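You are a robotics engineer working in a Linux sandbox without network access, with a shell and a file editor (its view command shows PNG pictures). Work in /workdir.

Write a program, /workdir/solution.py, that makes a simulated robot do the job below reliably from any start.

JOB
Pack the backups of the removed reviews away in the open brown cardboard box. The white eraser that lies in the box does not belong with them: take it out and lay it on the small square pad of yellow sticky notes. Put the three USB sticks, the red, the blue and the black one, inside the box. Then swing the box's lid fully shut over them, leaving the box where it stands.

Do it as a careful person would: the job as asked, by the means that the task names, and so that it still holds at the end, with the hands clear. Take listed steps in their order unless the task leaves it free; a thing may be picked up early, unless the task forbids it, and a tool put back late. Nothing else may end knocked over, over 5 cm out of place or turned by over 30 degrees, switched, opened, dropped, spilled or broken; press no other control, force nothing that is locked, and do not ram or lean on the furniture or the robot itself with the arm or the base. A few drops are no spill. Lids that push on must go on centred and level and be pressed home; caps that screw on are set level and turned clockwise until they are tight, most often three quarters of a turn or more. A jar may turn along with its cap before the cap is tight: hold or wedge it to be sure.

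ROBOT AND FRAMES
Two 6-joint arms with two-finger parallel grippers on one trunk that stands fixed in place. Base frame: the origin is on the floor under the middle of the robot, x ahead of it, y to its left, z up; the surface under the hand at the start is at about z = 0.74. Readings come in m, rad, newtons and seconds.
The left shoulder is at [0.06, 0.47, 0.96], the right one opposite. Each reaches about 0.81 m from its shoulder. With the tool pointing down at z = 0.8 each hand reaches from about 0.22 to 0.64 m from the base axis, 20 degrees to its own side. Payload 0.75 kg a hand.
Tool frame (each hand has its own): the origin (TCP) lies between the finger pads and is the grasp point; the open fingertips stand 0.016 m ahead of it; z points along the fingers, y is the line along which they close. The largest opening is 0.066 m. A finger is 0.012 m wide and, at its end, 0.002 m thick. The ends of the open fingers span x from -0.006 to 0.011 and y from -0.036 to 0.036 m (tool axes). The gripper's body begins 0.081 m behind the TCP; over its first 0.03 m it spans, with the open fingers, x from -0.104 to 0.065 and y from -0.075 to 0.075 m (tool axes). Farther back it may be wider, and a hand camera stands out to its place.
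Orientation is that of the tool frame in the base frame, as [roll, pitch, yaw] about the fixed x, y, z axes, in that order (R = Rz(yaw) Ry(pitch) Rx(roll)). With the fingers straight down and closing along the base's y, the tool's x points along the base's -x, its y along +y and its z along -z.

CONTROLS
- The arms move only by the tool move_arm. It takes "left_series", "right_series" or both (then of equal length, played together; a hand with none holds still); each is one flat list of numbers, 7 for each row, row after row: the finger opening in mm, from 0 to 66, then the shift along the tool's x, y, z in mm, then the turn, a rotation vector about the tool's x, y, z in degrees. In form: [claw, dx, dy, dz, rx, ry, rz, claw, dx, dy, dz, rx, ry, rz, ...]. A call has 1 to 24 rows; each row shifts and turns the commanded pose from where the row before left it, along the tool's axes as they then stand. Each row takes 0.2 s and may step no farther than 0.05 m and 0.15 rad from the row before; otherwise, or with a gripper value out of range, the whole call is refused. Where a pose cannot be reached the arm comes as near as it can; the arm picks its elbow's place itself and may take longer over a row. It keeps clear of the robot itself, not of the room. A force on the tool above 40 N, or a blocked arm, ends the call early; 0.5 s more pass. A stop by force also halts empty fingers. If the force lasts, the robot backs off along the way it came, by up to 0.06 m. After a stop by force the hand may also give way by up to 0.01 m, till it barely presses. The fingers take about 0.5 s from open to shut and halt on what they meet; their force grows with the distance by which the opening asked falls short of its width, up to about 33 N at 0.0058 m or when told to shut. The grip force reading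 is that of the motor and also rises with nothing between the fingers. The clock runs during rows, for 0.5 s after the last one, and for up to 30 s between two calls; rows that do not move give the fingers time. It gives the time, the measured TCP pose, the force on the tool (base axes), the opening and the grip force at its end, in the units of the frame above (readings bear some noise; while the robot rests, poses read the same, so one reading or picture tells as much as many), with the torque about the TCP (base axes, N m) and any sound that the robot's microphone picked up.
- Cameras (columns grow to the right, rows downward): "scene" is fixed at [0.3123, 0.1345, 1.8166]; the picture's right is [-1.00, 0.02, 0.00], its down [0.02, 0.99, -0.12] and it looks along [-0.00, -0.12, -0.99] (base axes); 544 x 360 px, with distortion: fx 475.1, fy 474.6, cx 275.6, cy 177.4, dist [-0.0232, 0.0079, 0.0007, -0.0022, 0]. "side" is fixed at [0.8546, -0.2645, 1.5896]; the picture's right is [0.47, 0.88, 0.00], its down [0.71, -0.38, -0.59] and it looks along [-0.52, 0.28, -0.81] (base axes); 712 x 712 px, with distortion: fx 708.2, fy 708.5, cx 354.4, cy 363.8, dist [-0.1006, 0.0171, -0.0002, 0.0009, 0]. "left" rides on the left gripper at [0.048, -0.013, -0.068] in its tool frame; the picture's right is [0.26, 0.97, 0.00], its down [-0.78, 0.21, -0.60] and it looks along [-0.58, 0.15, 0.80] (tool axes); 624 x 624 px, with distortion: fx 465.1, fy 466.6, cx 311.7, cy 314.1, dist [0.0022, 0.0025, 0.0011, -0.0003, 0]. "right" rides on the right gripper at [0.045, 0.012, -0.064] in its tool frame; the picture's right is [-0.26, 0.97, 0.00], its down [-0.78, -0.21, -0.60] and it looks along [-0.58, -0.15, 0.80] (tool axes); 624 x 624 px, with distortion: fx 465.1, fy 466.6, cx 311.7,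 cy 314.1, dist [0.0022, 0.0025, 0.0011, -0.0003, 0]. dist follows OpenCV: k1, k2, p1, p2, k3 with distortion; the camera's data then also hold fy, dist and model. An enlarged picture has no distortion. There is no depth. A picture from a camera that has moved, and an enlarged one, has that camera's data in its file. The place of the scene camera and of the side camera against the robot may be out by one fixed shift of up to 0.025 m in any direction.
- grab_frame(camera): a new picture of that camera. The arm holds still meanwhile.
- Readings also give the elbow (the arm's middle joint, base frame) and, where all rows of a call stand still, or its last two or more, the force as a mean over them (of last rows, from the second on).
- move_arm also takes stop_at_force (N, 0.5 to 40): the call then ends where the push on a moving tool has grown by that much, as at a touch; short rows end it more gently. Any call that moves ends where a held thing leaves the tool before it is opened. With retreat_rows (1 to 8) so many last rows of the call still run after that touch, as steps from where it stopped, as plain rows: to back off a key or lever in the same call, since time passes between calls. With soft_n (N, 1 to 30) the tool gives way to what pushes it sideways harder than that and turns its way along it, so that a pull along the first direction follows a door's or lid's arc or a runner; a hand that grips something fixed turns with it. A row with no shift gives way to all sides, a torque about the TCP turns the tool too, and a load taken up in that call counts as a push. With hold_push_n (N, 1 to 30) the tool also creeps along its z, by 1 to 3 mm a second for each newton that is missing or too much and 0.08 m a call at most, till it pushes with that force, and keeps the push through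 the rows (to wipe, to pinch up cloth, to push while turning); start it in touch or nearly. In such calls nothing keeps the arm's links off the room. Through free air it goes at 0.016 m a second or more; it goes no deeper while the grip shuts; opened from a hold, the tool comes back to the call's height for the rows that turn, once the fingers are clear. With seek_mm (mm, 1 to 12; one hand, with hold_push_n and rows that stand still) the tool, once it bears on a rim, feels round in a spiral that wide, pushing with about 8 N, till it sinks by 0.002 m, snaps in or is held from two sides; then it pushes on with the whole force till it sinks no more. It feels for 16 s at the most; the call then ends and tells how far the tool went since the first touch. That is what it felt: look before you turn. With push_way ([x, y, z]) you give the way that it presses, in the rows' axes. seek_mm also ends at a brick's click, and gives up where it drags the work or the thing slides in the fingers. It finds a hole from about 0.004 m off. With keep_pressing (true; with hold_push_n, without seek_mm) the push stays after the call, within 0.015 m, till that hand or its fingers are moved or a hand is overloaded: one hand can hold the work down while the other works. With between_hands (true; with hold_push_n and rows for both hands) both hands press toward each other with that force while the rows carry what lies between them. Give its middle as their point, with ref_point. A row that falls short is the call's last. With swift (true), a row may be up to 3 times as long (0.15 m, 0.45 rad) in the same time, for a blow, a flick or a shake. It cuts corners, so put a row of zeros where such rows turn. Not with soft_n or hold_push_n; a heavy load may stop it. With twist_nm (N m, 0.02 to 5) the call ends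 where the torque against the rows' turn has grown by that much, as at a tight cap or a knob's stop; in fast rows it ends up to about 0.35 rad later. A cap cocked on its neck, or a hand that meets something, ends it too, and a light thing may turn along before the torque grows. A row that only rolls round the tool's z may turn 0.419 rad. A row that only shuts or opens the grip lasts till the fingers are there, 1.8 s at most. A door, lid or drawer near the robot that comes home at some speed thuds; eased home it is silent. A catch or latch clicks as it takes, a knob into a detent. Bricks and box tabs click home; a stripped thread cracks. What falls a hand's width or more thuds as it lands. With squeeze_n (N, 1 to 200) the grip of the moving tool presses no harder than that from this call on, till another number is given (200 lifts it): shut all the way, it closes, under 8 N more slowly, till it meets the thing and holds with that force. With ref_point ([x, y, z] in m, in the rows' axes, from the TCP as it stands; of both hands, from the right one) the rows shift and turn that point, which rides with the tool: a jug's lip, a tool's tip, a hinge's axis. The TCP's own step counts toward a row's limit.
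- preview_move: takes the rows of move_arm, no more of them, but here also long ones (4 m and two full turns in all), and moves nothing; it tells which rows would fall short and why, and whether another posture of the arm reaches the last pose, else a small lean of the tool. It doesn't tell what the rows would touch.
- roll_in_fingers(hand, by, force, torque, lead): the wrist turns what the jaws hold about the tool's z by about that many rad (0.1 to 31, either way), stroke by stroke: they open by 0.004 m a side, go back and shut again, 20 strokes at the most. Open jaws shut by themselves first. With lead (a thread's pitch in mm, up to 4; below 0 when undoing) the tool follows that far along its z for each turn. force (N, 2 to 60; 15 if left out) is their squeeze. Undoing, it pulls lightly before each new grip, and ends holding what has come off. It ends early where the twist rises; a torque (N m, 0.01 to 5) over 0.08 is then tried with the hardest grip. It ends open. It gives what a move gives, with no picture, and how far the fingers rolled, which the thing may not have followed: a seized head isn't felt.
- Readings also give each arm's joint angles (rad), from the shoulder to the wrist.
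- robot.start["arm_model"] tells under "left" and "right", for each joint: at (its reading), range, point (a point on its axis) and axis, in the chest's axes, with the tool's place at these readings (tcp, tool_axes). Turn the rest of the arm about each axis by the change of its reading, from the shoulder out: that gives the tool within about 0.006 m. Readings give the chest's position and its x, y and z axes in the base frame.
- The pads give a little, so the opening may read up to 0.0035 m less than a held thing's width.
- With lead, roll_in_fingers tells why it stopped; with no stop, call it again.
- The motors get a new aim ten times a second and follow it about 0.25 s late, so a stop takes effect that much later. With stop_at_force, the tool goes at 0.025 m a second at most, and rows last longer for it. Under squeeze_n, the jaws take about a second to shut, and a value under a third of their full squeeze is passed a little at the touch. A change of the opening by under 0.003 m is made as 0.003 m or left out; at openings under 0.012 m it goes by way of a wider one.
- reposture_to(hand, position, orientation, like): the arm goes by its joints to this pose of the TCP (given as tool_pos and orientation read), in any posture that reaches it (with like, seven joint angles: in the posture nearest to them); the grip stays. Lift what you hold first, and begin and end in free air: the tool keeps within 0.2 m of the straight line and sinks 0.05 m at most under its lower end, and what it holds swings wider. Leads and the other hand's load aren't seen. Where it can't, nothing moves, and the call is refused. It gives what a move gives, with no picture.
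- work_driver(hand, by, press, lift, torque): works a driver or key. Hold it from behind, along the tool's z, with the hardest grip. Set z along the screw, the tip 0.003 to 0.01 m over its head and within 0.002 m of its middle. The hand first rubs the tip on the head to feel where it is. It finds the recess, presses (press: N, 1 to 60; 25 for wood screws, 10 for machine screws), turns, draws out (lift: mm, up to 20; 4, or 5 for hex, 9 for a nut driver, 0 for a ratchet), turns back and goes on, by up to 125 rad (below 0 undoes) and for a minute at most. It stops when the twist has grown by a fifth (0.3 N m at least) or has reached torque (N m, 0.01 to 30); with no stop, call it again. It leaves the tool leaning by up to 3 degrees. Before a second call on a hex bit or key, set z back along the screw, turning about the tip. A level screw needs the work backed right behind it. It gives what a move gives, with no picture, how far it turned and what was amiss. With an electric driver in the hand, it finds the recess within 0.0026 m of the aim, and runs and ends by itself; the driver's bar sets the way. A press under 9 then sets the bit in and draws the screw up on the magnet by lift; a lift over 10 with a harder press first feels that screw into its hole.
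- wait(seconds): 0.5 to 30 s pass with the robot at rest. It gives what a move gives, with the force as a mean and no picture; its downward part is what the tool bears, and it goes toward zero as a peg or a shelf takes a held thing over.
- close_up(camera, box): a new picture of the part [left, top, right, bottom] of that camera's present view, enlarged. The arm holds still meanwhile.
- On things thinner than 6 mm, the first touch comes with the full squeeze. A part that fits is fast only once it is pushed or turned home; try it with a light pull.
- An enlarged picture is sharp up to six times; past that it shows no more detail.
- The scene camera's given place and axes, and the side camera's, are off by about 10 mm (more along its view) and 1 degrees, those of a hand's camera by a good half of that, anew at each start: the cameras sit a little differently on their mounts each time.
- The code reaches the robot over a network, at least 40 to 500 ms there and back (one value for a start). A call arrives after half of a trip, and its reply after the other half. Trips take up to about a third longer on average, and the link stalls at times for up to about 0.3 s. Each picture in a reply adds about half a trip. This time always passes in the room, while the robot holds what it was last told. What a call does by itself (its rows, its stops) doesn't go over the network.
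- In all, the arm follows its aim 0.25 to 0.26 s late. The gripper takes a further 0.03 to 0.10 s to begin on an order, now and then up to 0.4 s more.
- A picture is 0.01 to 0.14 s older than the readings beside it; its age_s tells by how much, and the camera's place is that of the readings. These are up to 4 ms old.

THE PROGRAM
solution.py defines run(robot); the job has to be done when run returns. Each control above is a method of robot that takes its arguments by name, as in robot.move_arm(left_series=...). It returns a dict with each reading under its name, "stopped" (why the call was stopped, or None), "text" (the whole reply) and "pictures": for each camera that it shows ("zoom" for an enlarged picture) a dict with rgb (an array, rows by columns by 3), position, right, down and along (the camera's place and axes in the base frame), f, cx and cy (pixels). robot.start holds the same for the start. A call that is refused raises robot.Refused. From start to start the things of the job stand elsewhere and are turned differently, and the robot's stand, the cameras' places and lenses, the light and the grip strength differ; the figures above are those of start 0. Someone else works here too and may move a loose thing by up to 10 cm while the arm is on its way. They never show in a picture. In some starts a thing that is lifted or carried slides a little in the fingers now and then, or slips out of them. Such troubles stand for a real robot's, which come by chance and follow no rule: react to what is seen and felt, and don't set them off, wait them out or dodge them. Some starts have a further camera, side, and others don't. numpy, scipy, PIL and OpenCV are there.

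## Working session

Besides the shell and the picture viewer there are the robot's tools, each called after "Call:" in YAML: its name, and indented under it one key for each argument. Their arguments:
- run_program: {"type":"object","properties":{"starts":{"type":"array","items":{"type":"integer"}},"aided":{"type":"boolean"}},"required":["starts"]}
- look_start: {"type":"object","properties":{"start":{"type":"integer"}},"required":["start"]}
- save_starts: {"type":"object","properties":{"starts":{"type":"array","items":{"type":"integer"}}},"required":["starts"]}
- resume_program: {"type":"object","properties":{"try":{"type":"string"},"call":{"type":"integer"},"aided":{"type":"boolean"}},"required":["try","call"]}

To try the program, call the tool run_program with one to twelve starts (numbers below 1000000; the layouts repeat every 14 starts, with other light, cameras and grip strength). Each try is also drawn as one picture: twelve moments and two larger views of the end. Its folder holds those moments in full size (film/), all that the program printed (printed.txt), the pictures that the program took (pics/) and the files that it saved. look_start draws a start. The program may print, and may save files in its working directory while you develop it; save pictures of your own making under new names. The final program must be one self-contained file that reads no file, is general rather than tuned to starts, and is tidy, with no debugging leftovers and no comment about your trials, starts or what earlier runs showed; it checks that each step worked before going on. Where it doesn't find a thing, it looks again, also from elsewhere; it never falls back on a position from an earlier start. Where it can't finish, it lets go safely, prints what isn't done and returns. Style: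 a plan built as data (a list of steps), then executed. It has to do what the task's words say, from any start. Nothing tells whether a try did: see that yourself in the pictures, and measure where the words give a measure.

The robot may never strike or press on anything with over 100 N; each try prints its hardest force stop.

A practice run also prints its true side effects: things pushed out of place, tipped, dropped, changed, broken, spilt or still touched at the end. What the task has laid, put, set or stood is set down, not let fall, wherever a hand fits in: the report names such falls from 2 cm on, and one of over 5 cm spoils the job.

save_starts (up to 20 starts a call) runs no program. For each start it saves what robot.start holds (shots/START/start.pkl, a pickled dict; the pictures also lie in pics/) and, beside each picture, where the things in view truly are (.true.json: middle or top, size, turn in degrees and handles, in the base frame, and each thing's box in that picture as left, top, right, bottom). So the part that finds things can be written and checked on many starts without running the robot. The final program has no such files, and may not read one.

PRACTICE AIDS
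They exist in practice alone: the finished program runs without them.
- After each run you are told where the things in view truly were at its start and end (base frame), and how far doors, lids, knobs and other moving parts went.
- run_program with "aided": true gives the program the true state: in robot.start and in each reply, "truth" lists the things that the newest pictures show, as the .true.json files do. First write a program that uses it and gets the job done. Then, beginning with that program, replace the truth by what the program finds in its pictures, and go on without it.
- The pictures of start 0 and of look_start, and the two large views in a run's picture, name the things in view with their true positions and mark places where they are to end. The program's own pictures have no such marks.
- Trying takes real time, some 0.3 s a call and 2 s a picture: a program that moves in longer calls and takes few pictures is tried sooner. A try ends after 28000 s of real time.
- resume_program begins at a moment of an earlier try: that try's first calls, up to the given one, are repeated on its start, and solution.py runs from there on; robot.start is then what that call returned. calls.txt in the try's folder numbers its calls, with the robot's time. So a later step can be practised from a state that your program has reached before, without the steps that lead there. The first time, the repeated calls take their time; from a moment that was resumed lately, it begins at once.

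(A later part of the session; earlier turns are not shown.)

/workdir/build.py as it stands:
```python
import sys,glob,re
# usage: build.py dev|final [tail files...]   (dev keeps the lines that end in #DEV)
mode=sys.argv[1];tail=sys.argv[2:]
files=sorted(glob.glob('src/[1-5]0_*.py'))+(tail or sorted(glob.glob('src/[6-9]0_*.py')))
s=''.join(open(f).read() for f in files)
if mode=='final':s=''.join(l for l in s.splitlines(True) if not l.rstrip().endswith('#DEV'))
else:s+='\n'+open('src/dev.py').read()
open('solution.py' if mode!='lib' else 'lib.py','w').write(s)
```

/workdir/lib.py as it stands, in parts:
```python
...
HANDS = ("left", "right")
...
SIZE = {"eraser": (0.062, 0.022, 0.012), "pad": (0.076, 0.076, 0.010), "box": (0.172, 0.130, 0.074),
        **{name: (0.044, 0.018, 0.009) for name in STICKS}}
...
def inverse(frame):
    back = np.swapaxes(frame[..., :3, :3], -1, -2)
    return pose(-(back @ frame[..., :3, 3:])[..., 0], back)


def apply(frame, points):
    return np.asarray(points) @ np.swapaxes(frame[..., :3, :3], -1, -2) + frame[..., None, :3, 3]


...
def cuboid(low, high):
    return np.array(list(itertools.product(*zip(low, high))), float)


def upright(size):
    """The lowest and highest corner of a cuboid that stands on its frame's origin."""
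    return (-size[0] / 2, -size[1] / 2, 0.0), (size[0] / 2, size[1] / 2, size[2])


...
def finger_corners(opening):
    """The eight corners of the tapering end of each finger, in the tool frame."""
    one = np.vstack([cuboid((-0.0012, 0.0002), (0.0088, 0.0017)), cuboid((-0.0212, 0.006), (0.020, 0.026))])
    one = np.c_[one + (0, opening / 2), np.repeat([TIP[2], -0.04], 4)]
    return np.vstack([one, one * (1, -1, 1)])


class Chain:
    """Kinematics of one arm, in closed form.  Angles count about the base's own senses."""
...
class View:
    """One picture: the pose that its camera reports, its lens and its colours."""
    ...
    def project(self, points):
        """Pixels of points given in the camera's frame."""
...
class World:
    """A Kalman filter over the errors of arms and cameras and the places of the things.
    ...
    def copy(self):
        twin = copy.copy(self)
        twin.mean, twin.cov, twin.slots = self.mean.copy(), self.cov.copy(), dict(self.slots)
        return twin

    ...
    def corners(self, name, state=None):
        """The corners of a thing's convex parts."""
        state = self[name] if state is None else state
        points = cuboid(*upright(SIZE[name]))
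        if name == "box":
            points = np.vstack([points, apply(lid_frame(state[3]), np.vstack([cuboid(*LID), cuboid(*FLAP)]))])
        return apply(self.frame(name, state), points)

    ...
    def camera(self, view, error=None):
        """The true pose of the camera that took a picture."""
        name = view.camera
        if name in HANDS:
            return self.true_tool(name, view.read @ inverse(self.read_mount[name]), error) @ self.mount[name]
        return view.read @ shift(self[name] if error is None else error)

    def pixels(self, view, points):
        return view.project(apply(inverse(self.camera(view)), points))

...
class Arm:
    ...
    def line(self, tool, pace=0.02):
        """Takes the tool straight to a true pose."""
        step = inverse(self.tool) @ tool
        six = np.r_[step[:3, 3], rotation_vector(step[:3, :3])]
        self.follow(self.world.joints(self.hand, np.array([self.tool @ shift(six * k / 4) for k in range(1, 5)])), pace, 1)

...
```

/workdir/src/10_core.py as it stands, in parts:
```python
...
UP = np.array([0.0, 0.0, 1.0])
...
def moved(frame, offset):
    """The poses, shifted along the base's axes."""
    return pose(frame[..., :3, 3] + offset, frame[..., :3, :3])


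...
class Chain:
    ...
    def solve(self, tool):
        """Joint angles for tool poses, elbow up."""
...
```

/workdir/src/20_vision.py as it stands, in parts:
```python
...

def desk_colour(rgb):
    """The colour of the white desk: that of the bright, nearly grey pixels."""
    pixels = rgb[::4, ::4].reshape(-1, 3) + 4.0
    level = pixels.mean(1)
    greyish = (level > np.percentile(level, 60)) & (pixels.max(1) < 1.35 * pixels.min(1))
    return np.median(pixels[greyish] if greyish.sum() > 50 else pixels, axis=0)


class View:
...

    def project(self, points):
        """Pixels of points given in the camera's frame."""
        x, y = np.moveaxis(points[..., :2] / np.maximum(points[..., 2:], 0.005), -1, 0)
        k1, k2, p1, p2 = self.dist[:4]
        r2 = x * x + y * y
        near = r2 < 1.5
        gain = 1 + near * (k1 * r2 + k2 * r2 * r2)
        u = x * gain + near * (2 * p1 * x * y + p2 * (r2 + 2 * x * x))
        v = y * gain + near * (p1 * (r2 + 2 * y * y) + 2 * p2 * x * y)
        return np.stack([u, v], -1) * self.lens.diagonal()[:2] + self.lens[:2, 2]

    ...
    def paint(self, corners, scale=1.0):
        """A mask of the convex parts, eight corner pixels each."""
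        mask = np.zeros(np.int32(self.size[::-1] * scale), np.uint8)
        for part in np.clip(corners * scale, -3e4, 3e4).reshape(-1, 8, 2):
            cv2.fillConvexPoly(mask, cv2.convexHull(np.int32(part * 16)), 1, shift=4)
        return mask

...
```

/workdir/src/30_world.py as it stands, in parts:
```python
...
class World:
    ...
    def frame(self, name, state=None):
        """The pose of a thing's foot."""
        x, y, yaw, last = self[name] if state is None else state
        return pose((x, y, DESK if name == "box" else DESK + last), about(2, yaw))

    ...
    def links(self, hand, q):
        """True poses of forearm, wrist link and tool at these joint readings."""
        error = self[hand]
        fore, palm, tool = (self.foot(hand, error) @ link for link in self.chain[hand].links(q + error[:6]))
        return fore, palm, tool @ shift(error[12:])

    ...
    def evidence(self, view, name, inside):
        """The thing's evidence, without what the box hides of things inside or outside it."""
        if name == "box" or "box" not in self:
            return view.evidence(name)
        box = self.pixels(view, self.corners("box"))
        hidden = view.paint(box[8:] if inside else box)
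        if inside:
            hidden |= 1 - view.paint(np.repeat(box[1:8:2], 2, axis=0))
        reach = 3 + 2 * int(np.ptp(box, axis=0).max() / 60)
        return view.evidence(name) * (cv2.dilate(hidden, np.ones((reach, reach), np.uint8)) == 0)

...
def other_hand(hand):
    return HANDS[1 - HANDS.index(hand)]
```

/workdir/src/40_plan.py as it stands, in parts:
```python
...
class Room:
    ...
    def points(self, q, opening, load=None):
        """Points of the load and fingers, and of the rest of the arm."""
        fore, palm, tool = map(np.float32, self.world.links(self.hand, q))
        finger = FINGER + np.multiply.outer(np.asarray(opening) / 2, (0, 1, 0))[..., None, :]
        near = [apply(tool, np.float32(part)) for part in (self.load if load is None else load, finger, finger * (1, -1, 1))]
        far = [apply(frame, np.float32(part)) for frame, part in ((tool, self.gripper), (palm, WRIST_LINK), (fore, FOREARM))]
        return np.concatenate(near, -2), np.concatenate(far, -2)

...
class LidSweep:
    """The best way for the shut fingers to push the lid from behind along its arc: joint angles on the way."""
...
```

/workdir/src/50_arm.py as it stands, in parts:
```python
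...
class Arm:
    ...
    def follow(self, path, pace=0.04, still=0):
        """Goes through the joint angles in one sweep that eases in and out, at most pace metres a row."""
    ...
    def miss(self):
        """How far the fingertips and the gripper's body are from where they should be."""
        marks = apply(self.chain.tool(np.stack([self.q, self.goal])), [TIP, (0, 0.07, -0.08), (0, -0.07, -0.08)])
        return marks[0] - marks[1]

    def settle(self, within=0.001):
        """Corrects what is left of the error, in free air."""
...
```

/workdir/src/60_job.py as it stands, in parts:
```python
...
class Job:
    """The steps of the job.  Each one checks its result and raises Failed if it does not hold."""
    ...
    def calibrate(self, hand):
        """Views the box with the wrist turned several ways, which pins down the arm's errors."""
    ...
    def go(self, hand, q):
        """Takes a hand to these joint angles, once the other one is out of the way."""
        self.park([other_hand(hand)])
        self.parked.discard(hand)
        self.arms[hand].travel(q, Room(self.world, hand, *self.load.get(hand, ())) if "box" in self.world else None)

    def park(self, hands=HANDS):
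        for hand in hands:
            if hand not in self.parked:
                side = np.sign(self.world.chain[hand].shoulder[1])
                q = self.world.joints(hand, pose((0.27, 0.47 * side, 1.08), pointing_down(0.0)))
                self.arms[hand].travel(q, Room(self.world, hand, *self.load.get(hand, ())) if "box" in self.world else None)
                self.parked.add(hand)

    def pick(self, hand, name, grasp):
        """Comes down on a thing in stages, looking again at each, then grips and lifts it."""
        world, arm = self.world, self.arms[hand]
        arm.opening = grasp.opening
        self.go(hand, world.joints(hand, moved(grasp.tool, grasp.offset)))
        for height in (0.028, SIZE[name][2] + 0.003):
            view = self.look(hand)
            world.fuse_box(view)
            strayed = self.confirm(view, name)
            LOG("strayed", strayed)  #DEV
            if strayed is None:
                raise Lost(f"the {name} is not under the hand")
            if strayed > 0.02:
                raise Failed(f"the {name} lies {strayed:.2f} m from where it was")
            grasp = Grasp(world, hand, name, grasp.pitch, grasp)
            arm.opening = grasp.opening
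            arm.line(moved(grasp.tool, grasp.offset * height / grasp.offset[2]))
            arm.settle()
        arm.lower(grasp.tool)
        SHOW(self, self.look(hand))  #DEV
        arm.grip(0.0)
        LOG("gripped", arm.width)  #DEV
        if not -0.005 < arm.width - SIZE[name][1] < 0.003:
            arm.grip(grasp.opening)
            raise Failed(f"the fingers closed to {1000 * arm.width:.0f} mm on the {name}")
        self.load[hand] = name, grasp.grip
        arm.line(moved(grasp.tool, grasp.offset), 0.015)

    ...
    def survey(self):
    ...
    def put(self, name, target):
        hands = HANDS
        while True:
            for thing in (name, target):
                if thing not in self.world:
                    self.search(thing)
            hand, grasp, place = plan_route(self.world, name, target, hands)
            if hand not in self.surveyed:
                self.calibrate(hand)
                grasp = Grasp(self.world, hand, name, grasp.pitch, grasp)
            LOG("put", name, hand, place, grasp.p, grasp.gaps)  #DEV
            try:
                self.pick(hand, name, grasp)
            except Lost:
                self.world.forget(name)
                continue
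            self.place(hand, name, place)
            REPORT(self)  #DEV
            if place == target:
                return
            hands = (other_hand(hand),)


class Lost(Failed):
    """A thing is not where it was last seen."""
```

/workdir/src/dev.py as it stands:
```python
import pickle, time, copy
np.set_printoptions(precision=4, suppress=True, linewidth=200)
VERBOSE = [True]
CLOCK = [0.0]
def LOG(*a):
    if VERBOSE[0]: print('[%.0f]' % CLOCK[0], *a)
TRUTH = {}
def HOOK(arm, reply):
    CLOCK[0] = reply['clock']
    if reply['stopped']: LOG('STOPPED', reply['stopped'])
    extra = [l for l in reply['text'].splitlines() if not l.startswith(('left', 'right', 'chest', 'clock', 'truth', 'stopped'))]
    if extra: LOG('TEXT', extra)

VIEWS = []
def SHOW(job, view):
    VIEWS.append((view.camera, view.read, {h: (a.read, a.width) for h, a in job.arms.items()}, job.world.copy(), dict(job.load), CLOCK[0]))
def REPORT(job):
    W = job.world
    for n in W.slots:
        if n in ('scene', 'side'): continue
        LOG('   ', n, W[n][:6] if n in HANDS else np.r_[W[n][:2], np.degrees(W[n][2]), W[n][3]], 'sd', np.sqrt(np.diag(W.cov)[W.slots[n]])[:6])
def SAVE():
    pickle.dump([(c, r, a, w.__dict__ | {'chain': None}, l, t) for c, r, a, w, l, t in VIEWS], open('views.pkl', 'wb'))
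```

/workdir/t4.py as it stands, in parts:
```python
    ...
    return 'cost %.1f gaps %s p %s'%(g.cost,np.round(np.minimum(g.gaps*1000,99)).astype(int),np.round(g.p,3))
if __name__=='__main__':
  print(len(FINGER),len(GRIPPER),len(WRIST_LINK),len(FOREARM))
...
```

```bash
cd /workdir && cat runs/009_start14/printed.txt | cut -c1-170 | grep -v "  sd \| sd \[" | head -150; ls runs/009_start14/pics | grep png | tr '\n' ' '
```

```text
[10] mount left 91 [ 0.0026  0.0015 -0.001  -0.0022  0.0045 -0.0033]
[10] fuse left box 107 119 0.2
[10] fuse scene box 78 78 2.0
[10] fuse side box 77 78 0.8
[10] path 2 short 0.0000 trials 0
[12] fuse left box 119 121 0.1
[12] path 2 short 0.0000 trials 0
[15] fuse left box 126 133 0.4
[15] path 2 short 0.0000 trials 0
[20] fuse left box 108 124 1.1
[20] path 2 short 0.0000 trials 0
[23] fuse left box 130 154 1.6
[23] fuse scene pad 66 65 1.5
[23] fuse scene eraser 35 35 0.1
[23] fuse scene red stick 28 28 0.0
[23] fuse scene blue stick 30 30 0.0
[23] fuse scene black stick 20 28 0.0
[23] route left 9.1 0.1 [0.0081 0.0087 0.0633 1.    ] [0.0751 0.0643 0.0739 0.0612]
[23] put eraser left pad [ 0.8776  0.0008 -0.     -0.2242 -0.0371  0.1608  0.0151 -0.0154 -0.    ] [0.0081 0.0087 0.0633 1.    ]
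[23] path 3 short 0.0000 trials 91
[33] fuse left box 61 62 5.6
[33] fuse left eraser 0 0 0.0
[33] strayed None
[33] path 3 short 0.0000 trials 91
[39] fuse scene box 78 78 0.1
[39] fuse scene eraser 35 35 0.1
[39] route left 9.2 0.1 [0.0082 0.0088 0.0631 1.    ] [0.0751 0.0641 0.0737 0.0614]
[39] put eraser left pad [ 0.3701  0.0011  0.     -0.233  -0.0416  0.162   0.0151 -0.0155 -0.0012] [0.0082 0.0088 0.0631 1.    ]
[39] path 3 short 0.0000 trials 91
[47] fuse left box 61 62 1.5
[47] fuse left eraser 0 0 0.0
[47] strayed None
[47] path 3 short 0.0000 trials 91
[53] fuse scene box 78 78 0.1
[53] fuse scene eraser 35 35 0.1
[53] route left 9.1 0.1 [0.0082 0.0087 0.0641 1.    ] [0.0779 0.0685 0.0777 0.0608]
[53] put eraser left pad [-0.6531 -0.0007  0.     -0.229   0.0396 -0.161   0.0149 -0.0154 -0.0002] [0.0082 0.0087 0.0641 1.    ]
[53] path 3 short 0.0000 trials 91
[61] fuse left box 132 138 2.2
[61] fuse left eraser 23 23 0.8
[61] strayed 0.003355222652300314
[68] settle 4 [-0.6  0.5 -1.6] [-0. -3. 10. -5. -7.  2.]
[68] fuse left box 0 2 0.0
[68] fuse left eraser 55 74 4.1
[68] strayed 0.0014428712669935764
[75] settle 4 [-0.3  0.8 -2.6] [ -1.  -7.  12.  -3. -11.   1.]
[77] lowered [0.1 0.4 1.9] [-12.6  17.    6. ]
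[78] gripped 0.021
[81] path 4 short 0.0000 trials 91
[87] fuse left box 0 0 0.0
[87] box seen False
[87] fuse left pad 71 70 7.5
[87] pad 0.006500554923492497
[91] settle 2 [ 0.4  0.5 -1.4] [-0. -8.  2.  9. -6. -6.]
[98] settle 4 [ 0.4  0.4 -1.1] [-0. -7.  2. 10. -5. -6.]
[100] lowered [ 1.8 -1.2  4.2] [ 1.6 -1.1  5.3]
[105] fuse left eraser 56 71 0.7
[105] laid 0.0028403318774451883
[105] route left 1.1 0.5 [0.0423 0.0366 0.0671 0.0311] [0.0191 0.0231 0.0632 1.    ]
[105] put red stick left box [-0.4832  0.     -0.      0.0006  0.1347 -0.0139  0.03   -0.0006  0.0008] [0.0423 0.0366 0.0671 0.0311]
[105] path 2 short 0.0000 trials 0
[111] fuse left box 0 0 0.0
[111] fuse left red stick 53 62 1.0
[111] strayed 0.0025799847260402583
[117] settle 4 [ 0.4  0.8 -0.2] [ 2.  5. -6. 10.  2. -5.]
[117] fuse left box 0 0 0.0
[117] fuse left red stick 50 60 2.1
[117] strayed 0.00030524992716594797
[120] settle 2 [-0.7  0.2 -0.5] [ 2.  5. -1.  7.  2. -4.]
[122] lowered [-1.6  0.5  1.9] [-7.3  4.4 12.4]
[123] gripped 0.0168
[125] path 3 short 0.0000 trials 134
[135] fuse left box 19 31 0.2
[135] box seen True
[139] settle 3 [ 0.2 -1.2  0.6] [ 2. -8. -0.  0.  1.  3.]
[144] settle 3 [ 0.2  0.3 -0.6] [ 2.  2. -4. -2. -0.  3.]
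[146] lowered [ 0.5 -1.1  1.2] [-0.9 -0.6  4.7]
[151] fuse left red stick 0 10 0.0
[151] laid None
[151] route right 1.0 1.9 [0.0637 0.0969 0.0389 1.    ] [0.02   0.0223 0.064  0.0168]
[151] path 3 short 0.0000 trials 91
[161] path 2 short 0.0000 trials 0
[165] mount right 119 [ 0.0072 -0.0016 -0.0025 -0.0016 -0.0054  0.0188]
[165] fuse right box 114 134 0.8
[165] path 2 short 0.0000 trials 0
[168] fuse right box 123 127 0.6
[168] path 2 short 0.0000 trials 0
[174] fuse right box 117 125 0.8
[174] path 2 short 0.0000 trials 0
[177] fuse right box 112 114 0.6
[177] put blue stick right box [ 0.3438 -0.0009  0.      0.0889  0.11   -0.0192  0.0298  0.0001 -0.0033] [0.0657 0.0935 0.0381 1.    ]
[177] path 2 short 0.0000 trials 0
[187] fuse right box 0 0 0.0
[187] fuse right blue stick 52 64 2.9
[187] strayed 0.00011976220833487326
[191] settle 2 [ 0.4  0.8 -0.2] [-1.  6.  7.  2. -8.  1.]
[191] fuse right box 0 0 0.0
[191] fuse right blue stick 53 58 4.5
[191] strayed 0.0012112274045653173
[197] settle 4 [-0.4 -0.1 -0.2] [ 0.  2.  5.  2. -7.  2.]
[199] lowered [0.5 1.3 4.2] [-4.8 -6.4 12.6]
[201] gripped 0.0168
[203] path 3 short 0.0000 trials 91
[214] fuse right box 43 43 2.2
[214] box seen True
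[221] settle 4 [-0.8 -0.9  0.9] [  1. -15.  25.   2. -16.   2.]
[228] settle 4 [-0.5 -0.2 -0.1] [  2. -10.  14.   2. -13.   1.]
[230] lowered [0.7 1.8 5.6] [-14.3 -24.7   8.1]
[235] fuse right blue stick 9 10 0.2
[235] laid None
[235] route right 0.7 6.6 [0.1969 0.1806 0.0678 1.    ] [ 0.0165  0.0197  0.0643 -0.001 ]
[235] put black stick right box [ 0.1793  0.      0.     -0.0001  0.126  -0.0001  0.03   -0.      0.    ] [0.1969 0.1806 0.0678 1.    ]
[235] path 4 short 0.0000 trials 91
[248] fuse right box 0 0 0.0
[248] fuse right black stick 47 56 7.5
[248] strayed 0.002236633795448192
[252] settle 3 [ 0.1  0.2 -0.4] [  1.   0.  -3. -10.   0.   4.]
[252] fuse right box 0 0 0.0
[252] fuse right black stick 47 52 3.1
[252] strayed 0.0026613454843014196
[254] settle 0 [-0.   0.   0.5] [  1.   0.  -3. -10.   0.   4.]
[256] lowered [2.6 0.7 7.4] [-1.6 -0.5 11.4]
[258] gripped 0.0168
[260] path 4 short 0.0000 trials 91
[270] fuse right box 10 13 12.4
[270] box seen False
[276] settle 4 [0.3 0.9 1.7] [  0. -28.  19.   3. -15.   2.]
[280] settle 2 [-0.3 -0.2 -0.5] [  1.  -3.  13.   2. -10.   2.]
[282] lowered [0.1 2.2 4.7] [-15.4 -28.5   9.6]
[287] fuse right black stick 0 2 0.0
[287] laid None
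[287] path 3 short 0.0000 trials 91
000_left.png 000_right.png 000_scene.png 000_side.png 004_scene.png 005_side.png 007_left.png 010_left.png 012_left.png 015_left.png 017_left.png 021_left.png 025_scene.png 026_side.png 030_left.png 034_scene.png 035_side.png 039_left.png 047_left.png 057_left.png 064_left.png 081_left.png 084_left.png 091_left.png 096_left.png 103_left.png 118_left.png 124_right.png 126_right.png 129_right.png 131_right.png 135_right.png 139_right.png 148_right.png 154_right.png 173_right.png 179_right.png 184_right.png 187_right.png 194_right.png 209_right.png 
```

View /workdir/runs/009_start14/film.png

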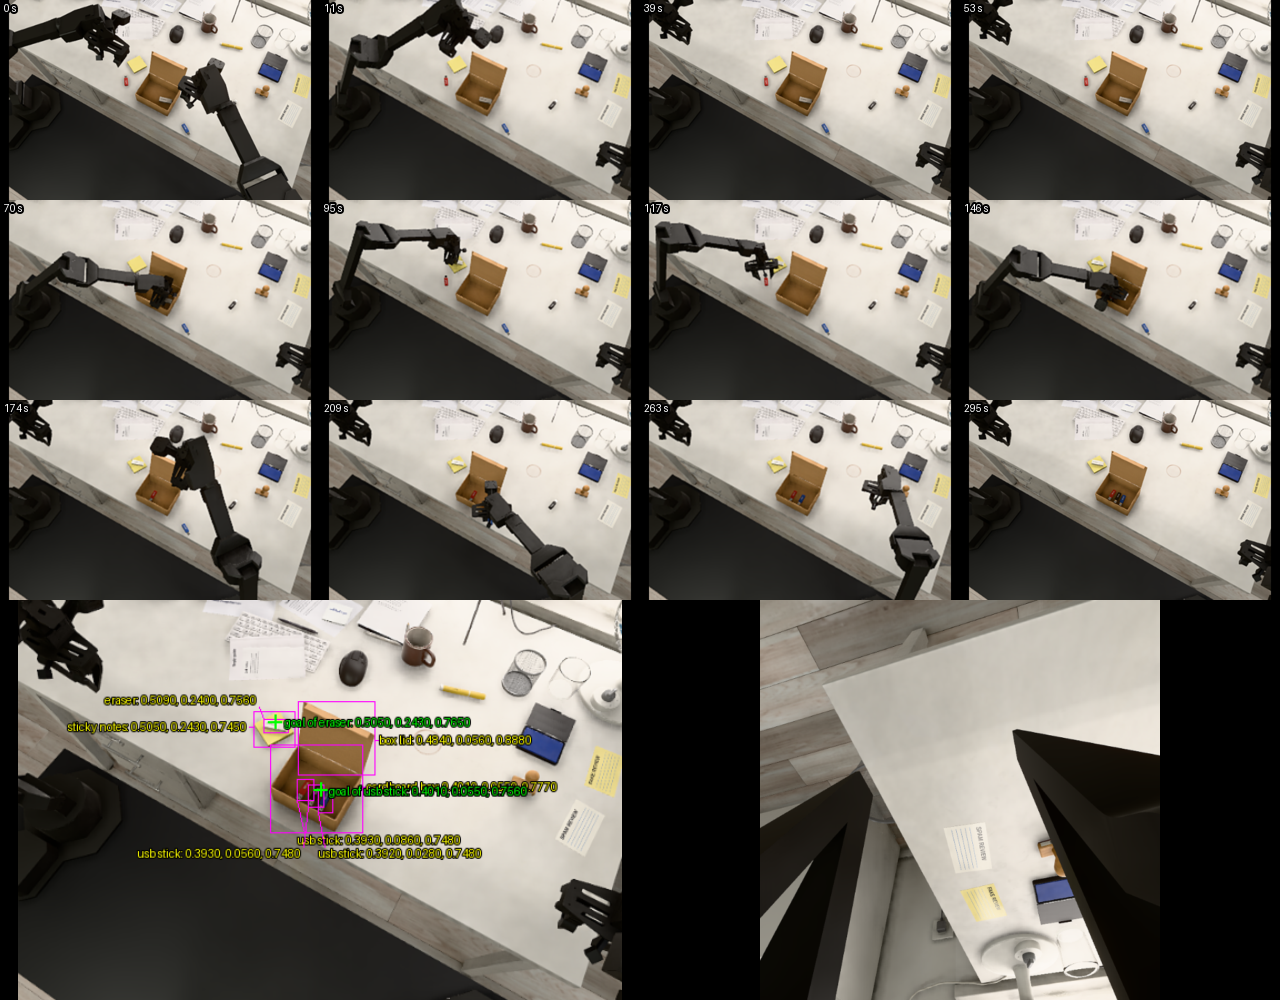

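```bash
cd /workdir && cat > vw.py <<'E'
# usage: vw.py RUN out cols size idx...   (idx = call numbers of pictures; none = all)
from lib import *
import sys,glob,json,os
def load(run):
    V=pickle.load(open(run+'/views.pkl','rb'))
    files=[f for f in sorted(glob.glob(run+'/pics/*.png')) if not os.path.basename(f).startswith('000') and 'zoom' not in f]
    st=pickle.load(open('shots/14/start.pkl','rb'));out={}
    for f,(cam,read,arms,wd,ld,t) in zip(files,V):
        assert cam in f,(cam,f)
        W=World.__new__(World);W.__dict__=dict(wd)
        if W.chain is None:W.chain={h:Chain(st,h) for h in HANDS}
        else:
            ch={}
            for h in HANDS:ch[h]=Chain.__new__(Chain);ch[h].__dict__=W.chain[h]
            W.chain=ch
        p=json.load(open(f[:-3]+'json'));p['rgb']=cv2.imread(f)[:,:,::-1].copy()
        v=View(cam,p,W.cast[cam]);v.rgb=p['rgb'];out[int(os.path.basename(f).split('_')[0])]=(v,W,arms,ld,t)
    return out
def draw(im,u,c):
    for k in range(0,len(u),8):
        for i in range(8):
            for b in(1,2,4):
                if not i&b:cv2.line(im,tuple(np.int32(np.clip(u[k+i],-1e4,1e4)*16)),tuple(np.int32(np.clip(u[k+i+b],-1e4,1e4)*16)),c,1,cv2.LINE_AA,4)
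if __name__=='__main__':
    D=load(sys.argv[1]);cols=int(sys.argv[3]);S=int(sys.argv[4]);ims=[]
    for i in ([int(a) for a in sys.argv[5:]] or D):
        v,W,arms,ld,t=D[i];k=S/v.size.max();im=cv2.resize(v.rgb[:,:,::-1],None,fx=k,fy=k,interpolation=cv2.INTER_AREA if k<1 else cv2.INTER_CUBIC)
        f=lambda u:(u+.5)*k-.5
        for n in SIZE:
            if n in W and n not in[l[0] for l in ld.values()]:
                if (apply(inverse(W.camera(v)),W.corners(n))[:,2]>0.01).all():draw(im,f(W.pixels(v,W.corners(n))),(0,255,0) if n!='box' else (255,0,0))
        if v.camera in HANDS:
            M=inverse(W.mount[v.camera]);draw(im,f(v.project(apply(M,finger_corners(arms[v.camera][1])))),(0,0,255))
            if v.camera in ld:n,g=ld[v.camera][:2];draw(im,f(v.project(apply(M@g,cuboid(*upright(SIZE[n]))))),(255,0,255))
        cv2.putText(im,'%d %s %.0fs'%(i,v.camera,t),(5,20),0,.6,(0,0,255),2)
        ims.append(cv2.copyMakeBorder(im,0,S-im.shape[0],0,S-im.shape[1],0))
    while len(ims)%cols:ims.append(ims[0]*0)
    cv2.imwrite(sys.argv[2],np.vstack([np.hstack(ims[i:i+cols]) for i in range(0,len(ims),cols)]))
E
sed -i "s/w.__dict__ | {'chain': None}/w.__dict__ | {'chain': {h: c.__dict__ for h, c in w.chain.items()}}/" src/dev.py
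python3 build.py lib /dev/null; python3 vw.py runs/009_start14 v/a.png 4 480 21 39 47 57 64 81 84 91 96 103 118 135 139 148 154 173
```

```text
Traceback (most recent call last):
  File "/workdir/vw.py", line 25, in <module>
    D=load(sys.argv[1]);cols=int(sys.argv[3]);S=int(sys.argv[4]);ims=[]
  File "/workdir/vw.py", line 9, in load
    assert cam in f,(cam,f)
           ^^^^^^^^
AssertionError: ('left', 'runs/009_start14/pics/124_right.png')
```

View /workdir/v/a.png

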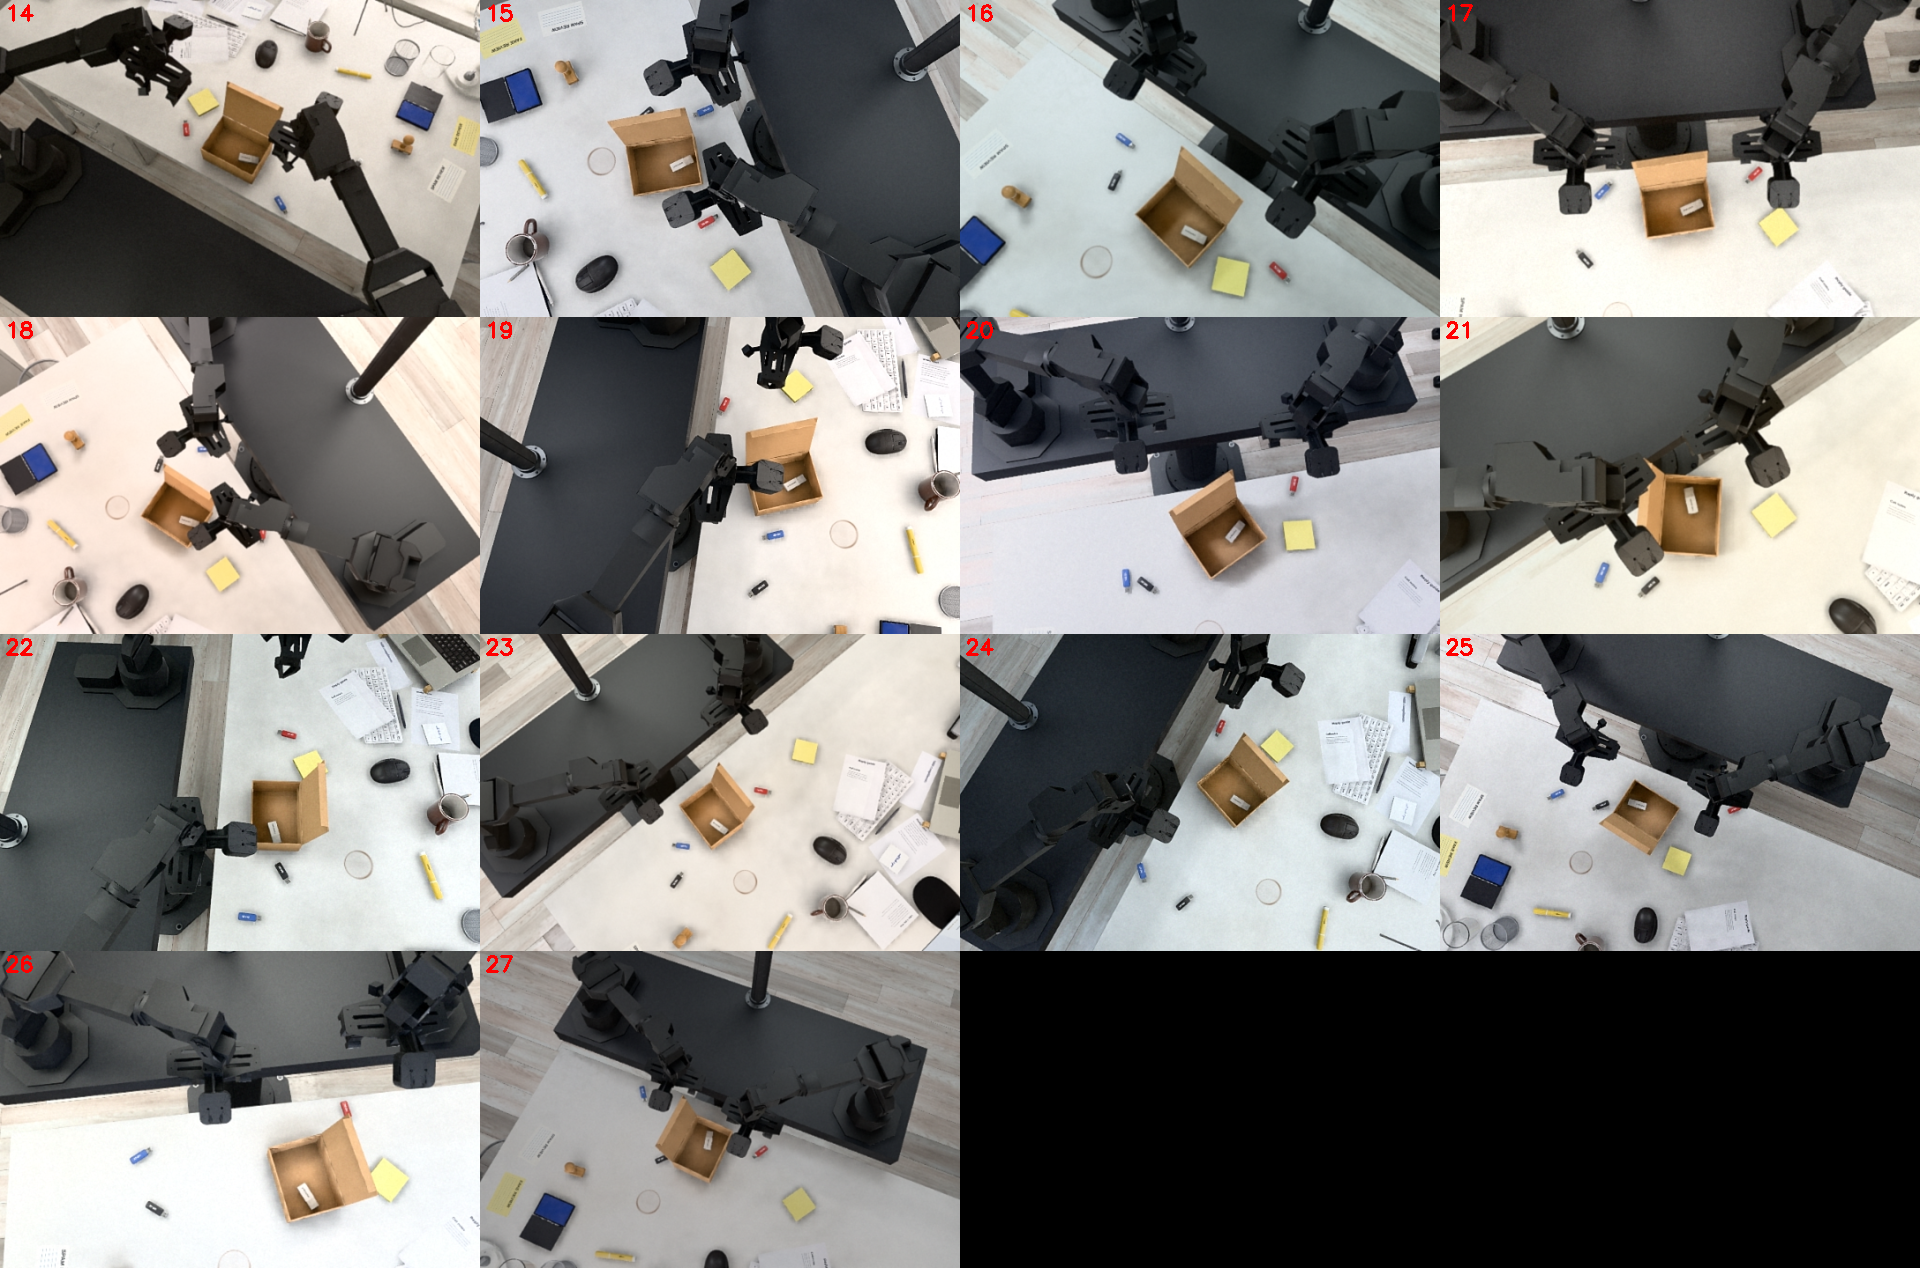

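```bash
cd /workdir && sed -i 's/SHOW(self, self.look(hand))  #DEV/self.look(hand)  #DEV/' src/60_job.py && sed -i "s|    files=\[f for|    if '009_' in run:V=[v for i,v in enumerate(V) if i==0 or not (v[0]==V[i-1][0] and np.array_equal(v[1],V[i-1][1]))]\n    files=[f for|" vw.py && python3 vw.py runs/009_start14 v/a.png 4 480 21 39 47 57 64 81 84 91 96 103 118 135 139 148 154 173
```

```text
(no output)
```

View /workdir/v/a.png

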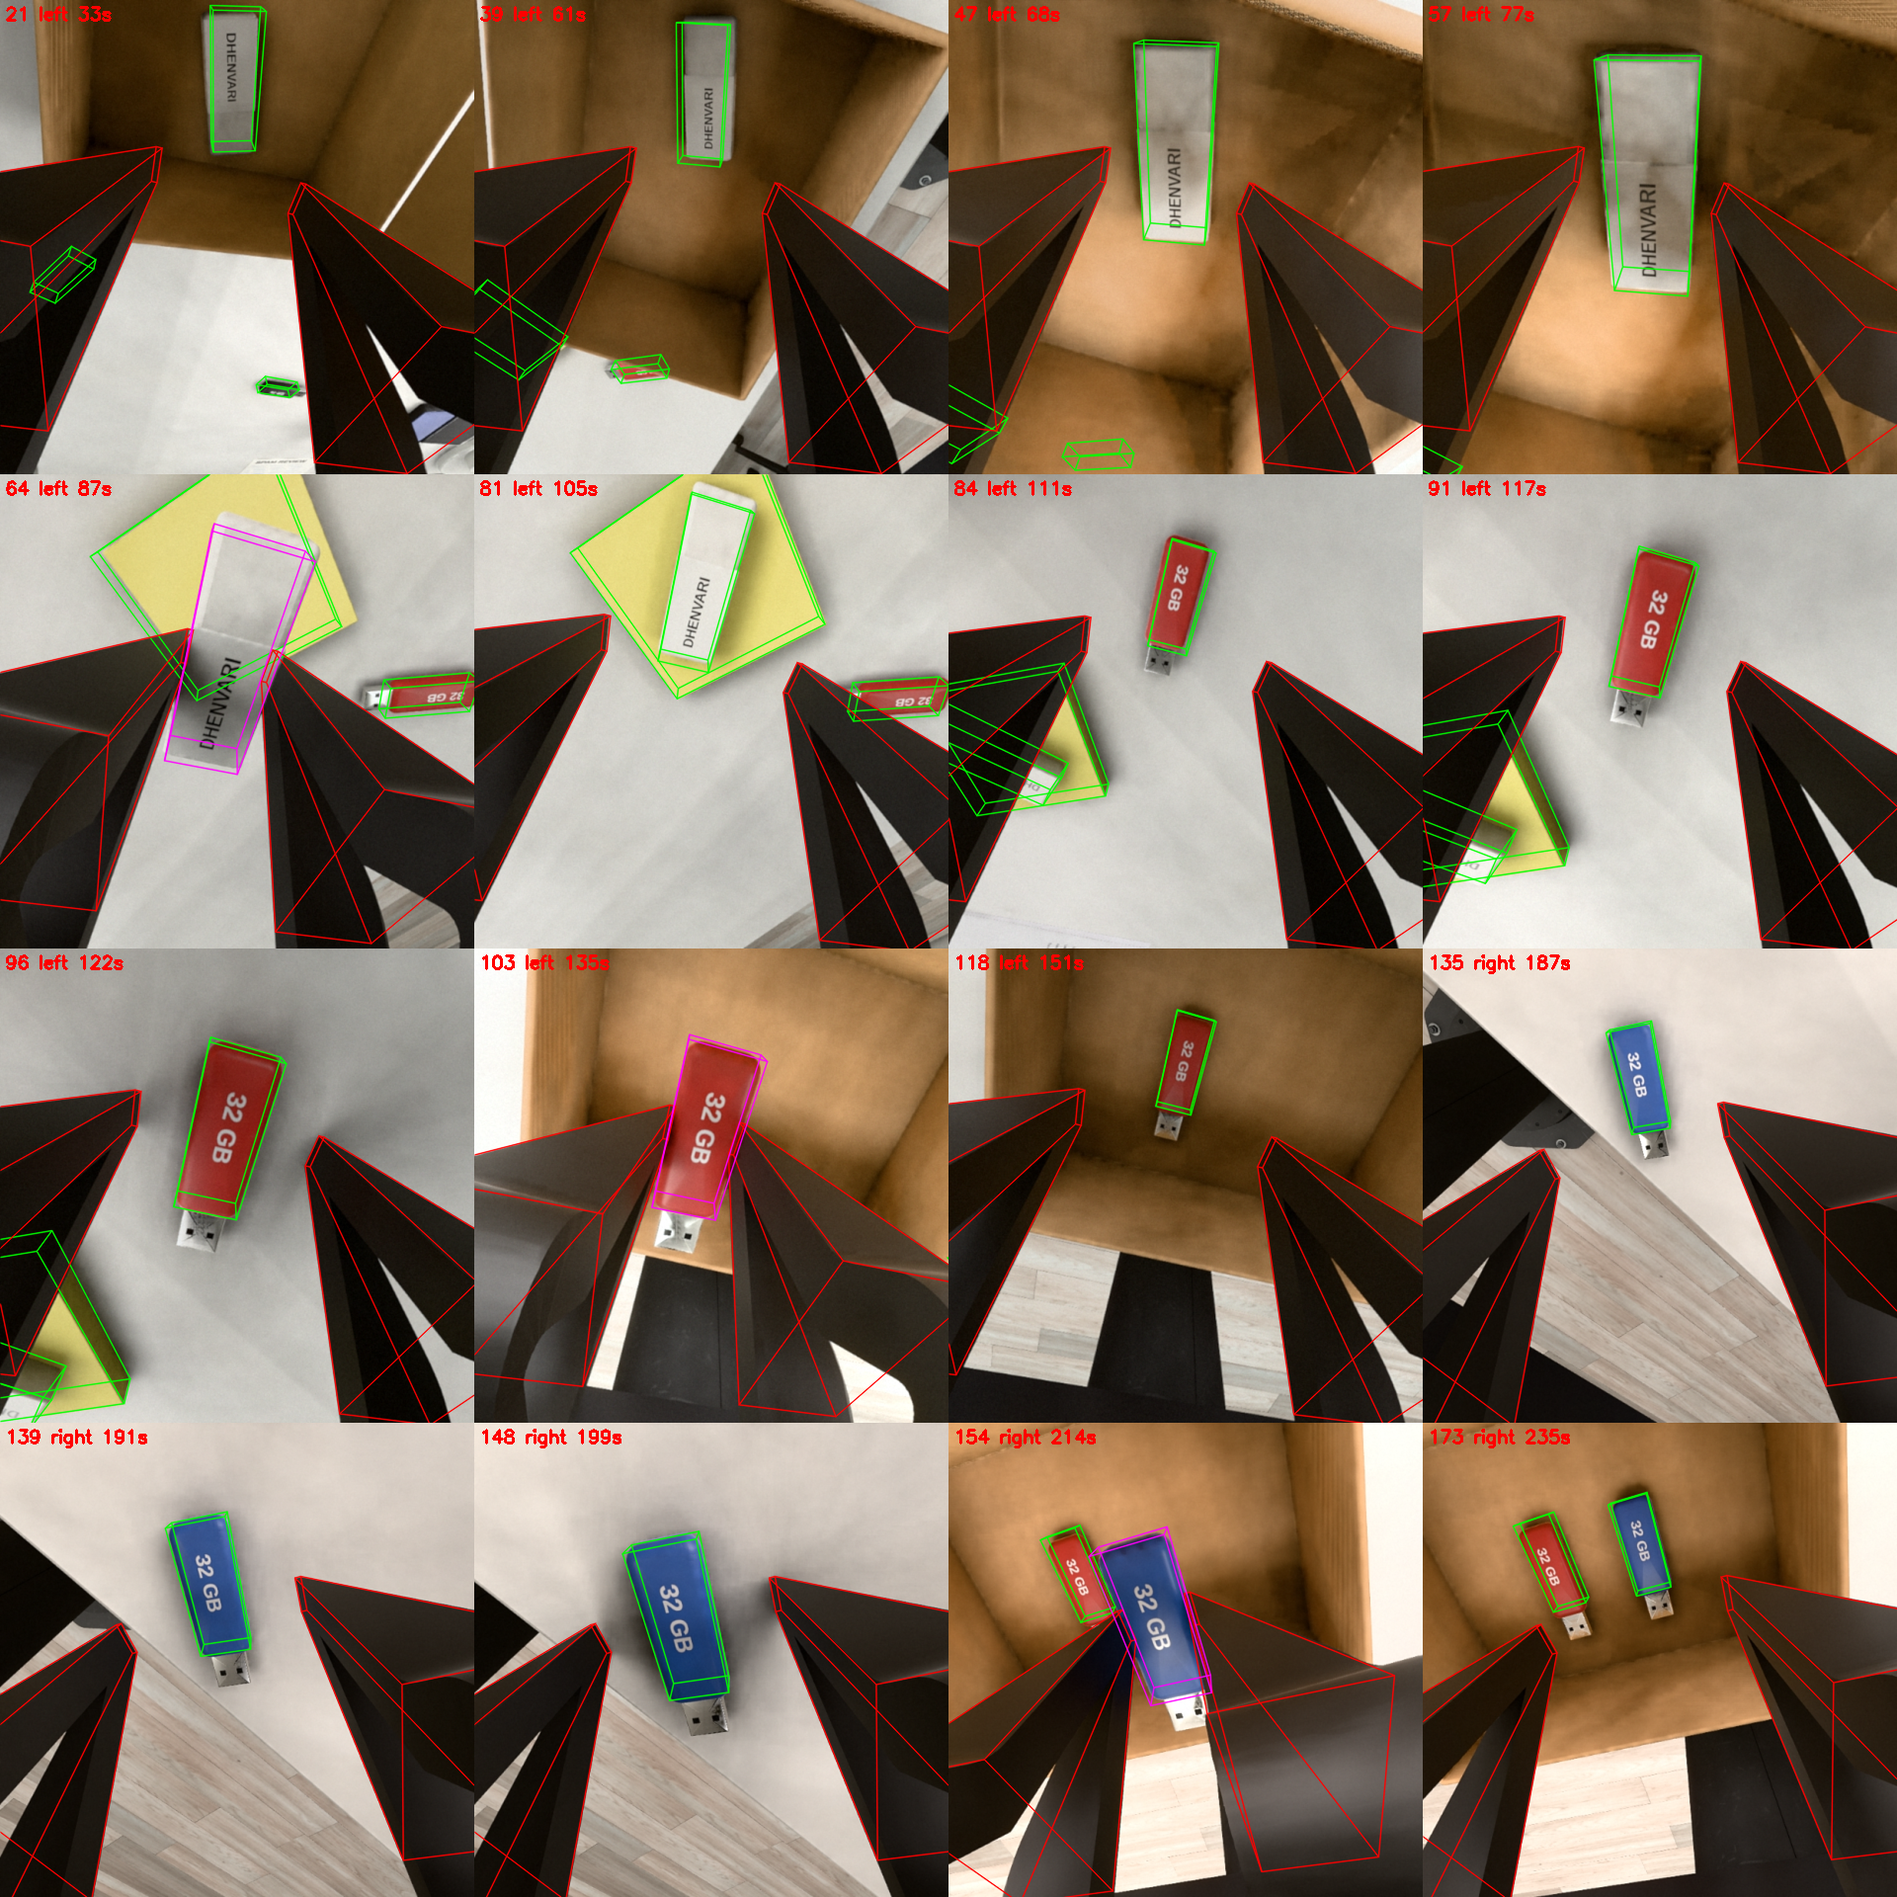

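```bash
cd /workdir && python3 - <<'E'
s=open('/workdir/src/20_vision.py').read()
s=s.replace('''    def project(self, points):
        """Pixels of points given in the camera's frame."""
        x, y = np.moveaxis(points[..., :2] / np.maximum(points[..., 2:], 0.005), -1, 0)
''','''    def project(self, corners):
        """Pixels of the corners of blocks in the camera's frame.  What lies behind the lens is cut off."""
        if corners[:, 2].min() < NEAR:
            index = np.arange(len(corners))
            neighbours = index[:, None] ^ (1, 2, 4)
            ahead = corners[neighbours[index, corners[neighbours, 2].argmax(1)]]
            share = np.clip((NEAR - corners[:, 2]) / np.maximum(ahead[:, 2] - corners[:, 2], 1e-6), 0, 1)
            corners = corners + share[:, None] * (ahead - corners)
        x, y = (corners[:, :2] / np.maximum(corners[:, 2:], NEAR)).T
''')
s=s.replace('''def desk_colour''','''NEAR = 0.02


def desk_colour''')
open('/workdir/src/20_vision.py','w').write(s)
s=open('/workdir/src/30_world.py').read()
s=s.replace('''            hidden |= 1 - view.paint(np.repeat(box[1:8:2], 2, axis=0))
        reach = 3 + 2 * int(np.ptp(box, axis=0).max() / 60)
''','''            hidden |= 1 - view.paint(np.repeat(box[1:8:2], 2, axis=0))
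        reach = 3 + 2 * int(min(np.ptp(box, axis=0).max() / 60, 8))
''')
open('/workdir/src/30_world.py','w').write(s)
s=open('/workdir/src/60_job.py').read()
s=s.replace('''            hands = (other_hand(hand),)
''','''            hands = (other_hand(hand),)

    def shut(self):
        world = self.world
        sweeps = {hand: LidSweep(world, hand) for hand in HANDS}
        hand = min(HANDS, key=lambda hand: sweeps[hand].cost)
        arm, sweep = self.arms[hand], sweeps[hand]
        self.calibrate(hand)
        LOG("lid", hand, sweep.cost, sweep.p)  #DEV
        arm.opening = 0.0
        self.go(hand, sweep.behind)
        arm.settle(0.003)
        for part in np.array_split(sweep.arc, 5):
            arm.follow(part, 0.012)
            LOG("arc", arm.miss()[0] * 1000, arm.force, lid_truth(self))  #DEV
        end = world.links(hand, sweep.arc[-1])[2]
        for depth in (0.003, 0.008, 0.014):
            arm.line(moved(end, -depth * UP), 0.005)
            LOG("press", depth, (arm.tool - end)[:3, 3] * 1000, arm.force, lid_truth(self))  #DEV
        arm.follow([sweep.above], 0.01)
        LOG("off", lid_truth(self))  #DEV
''')
open('/workdir/src/60_job.py','w').write(s)
s=open('/workdir/src/dev.py').read()
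s=s.replace("    CLOCK[0] = reply['clock']\n","    CLOCK[0] = reply['clock']\n    MOVES.append((arm.hand, arm.chain.solve(arm.aim), arm.q, arm.goal, arm.sense, arm.trim.copy(), arm.force, reply['clock'], arm.width))\n")
s=s.replace("def SAVE():\n","MOVES = []\ndef lid_truth(job):\n    r = job.robot.grab_frame(camera='scene'); SHOW(job, View('scene', r['pictures']['scene']))\n    t = r.get('truth', [])\n    t = t.get('things', t) if isinstance(t, dict) else t\n    return [(x.get('now'), x['centre'], x.get('yaw'), x.get('tilt')) for x in t if x['name'] in ('box lid', 'cardboard box')]\ndef SAVE():\n    pickle.dump(MOVES, open('moves.pkl', 'wb'))\n")
open('/workdir/src/dev.py','w').write(s)
E
cat > src/x1.py <<'E'

def run(robot):
    job = Job(robot)
    try:
        job.survey()
        job.shut()
        job.park()
        LOG(lid_truth(job))
    finally:
        SAVE()
E
python3 build.py dev src/60_job.py src/x1.py && python3 -c "import solution"
```

```text
(no output)
```

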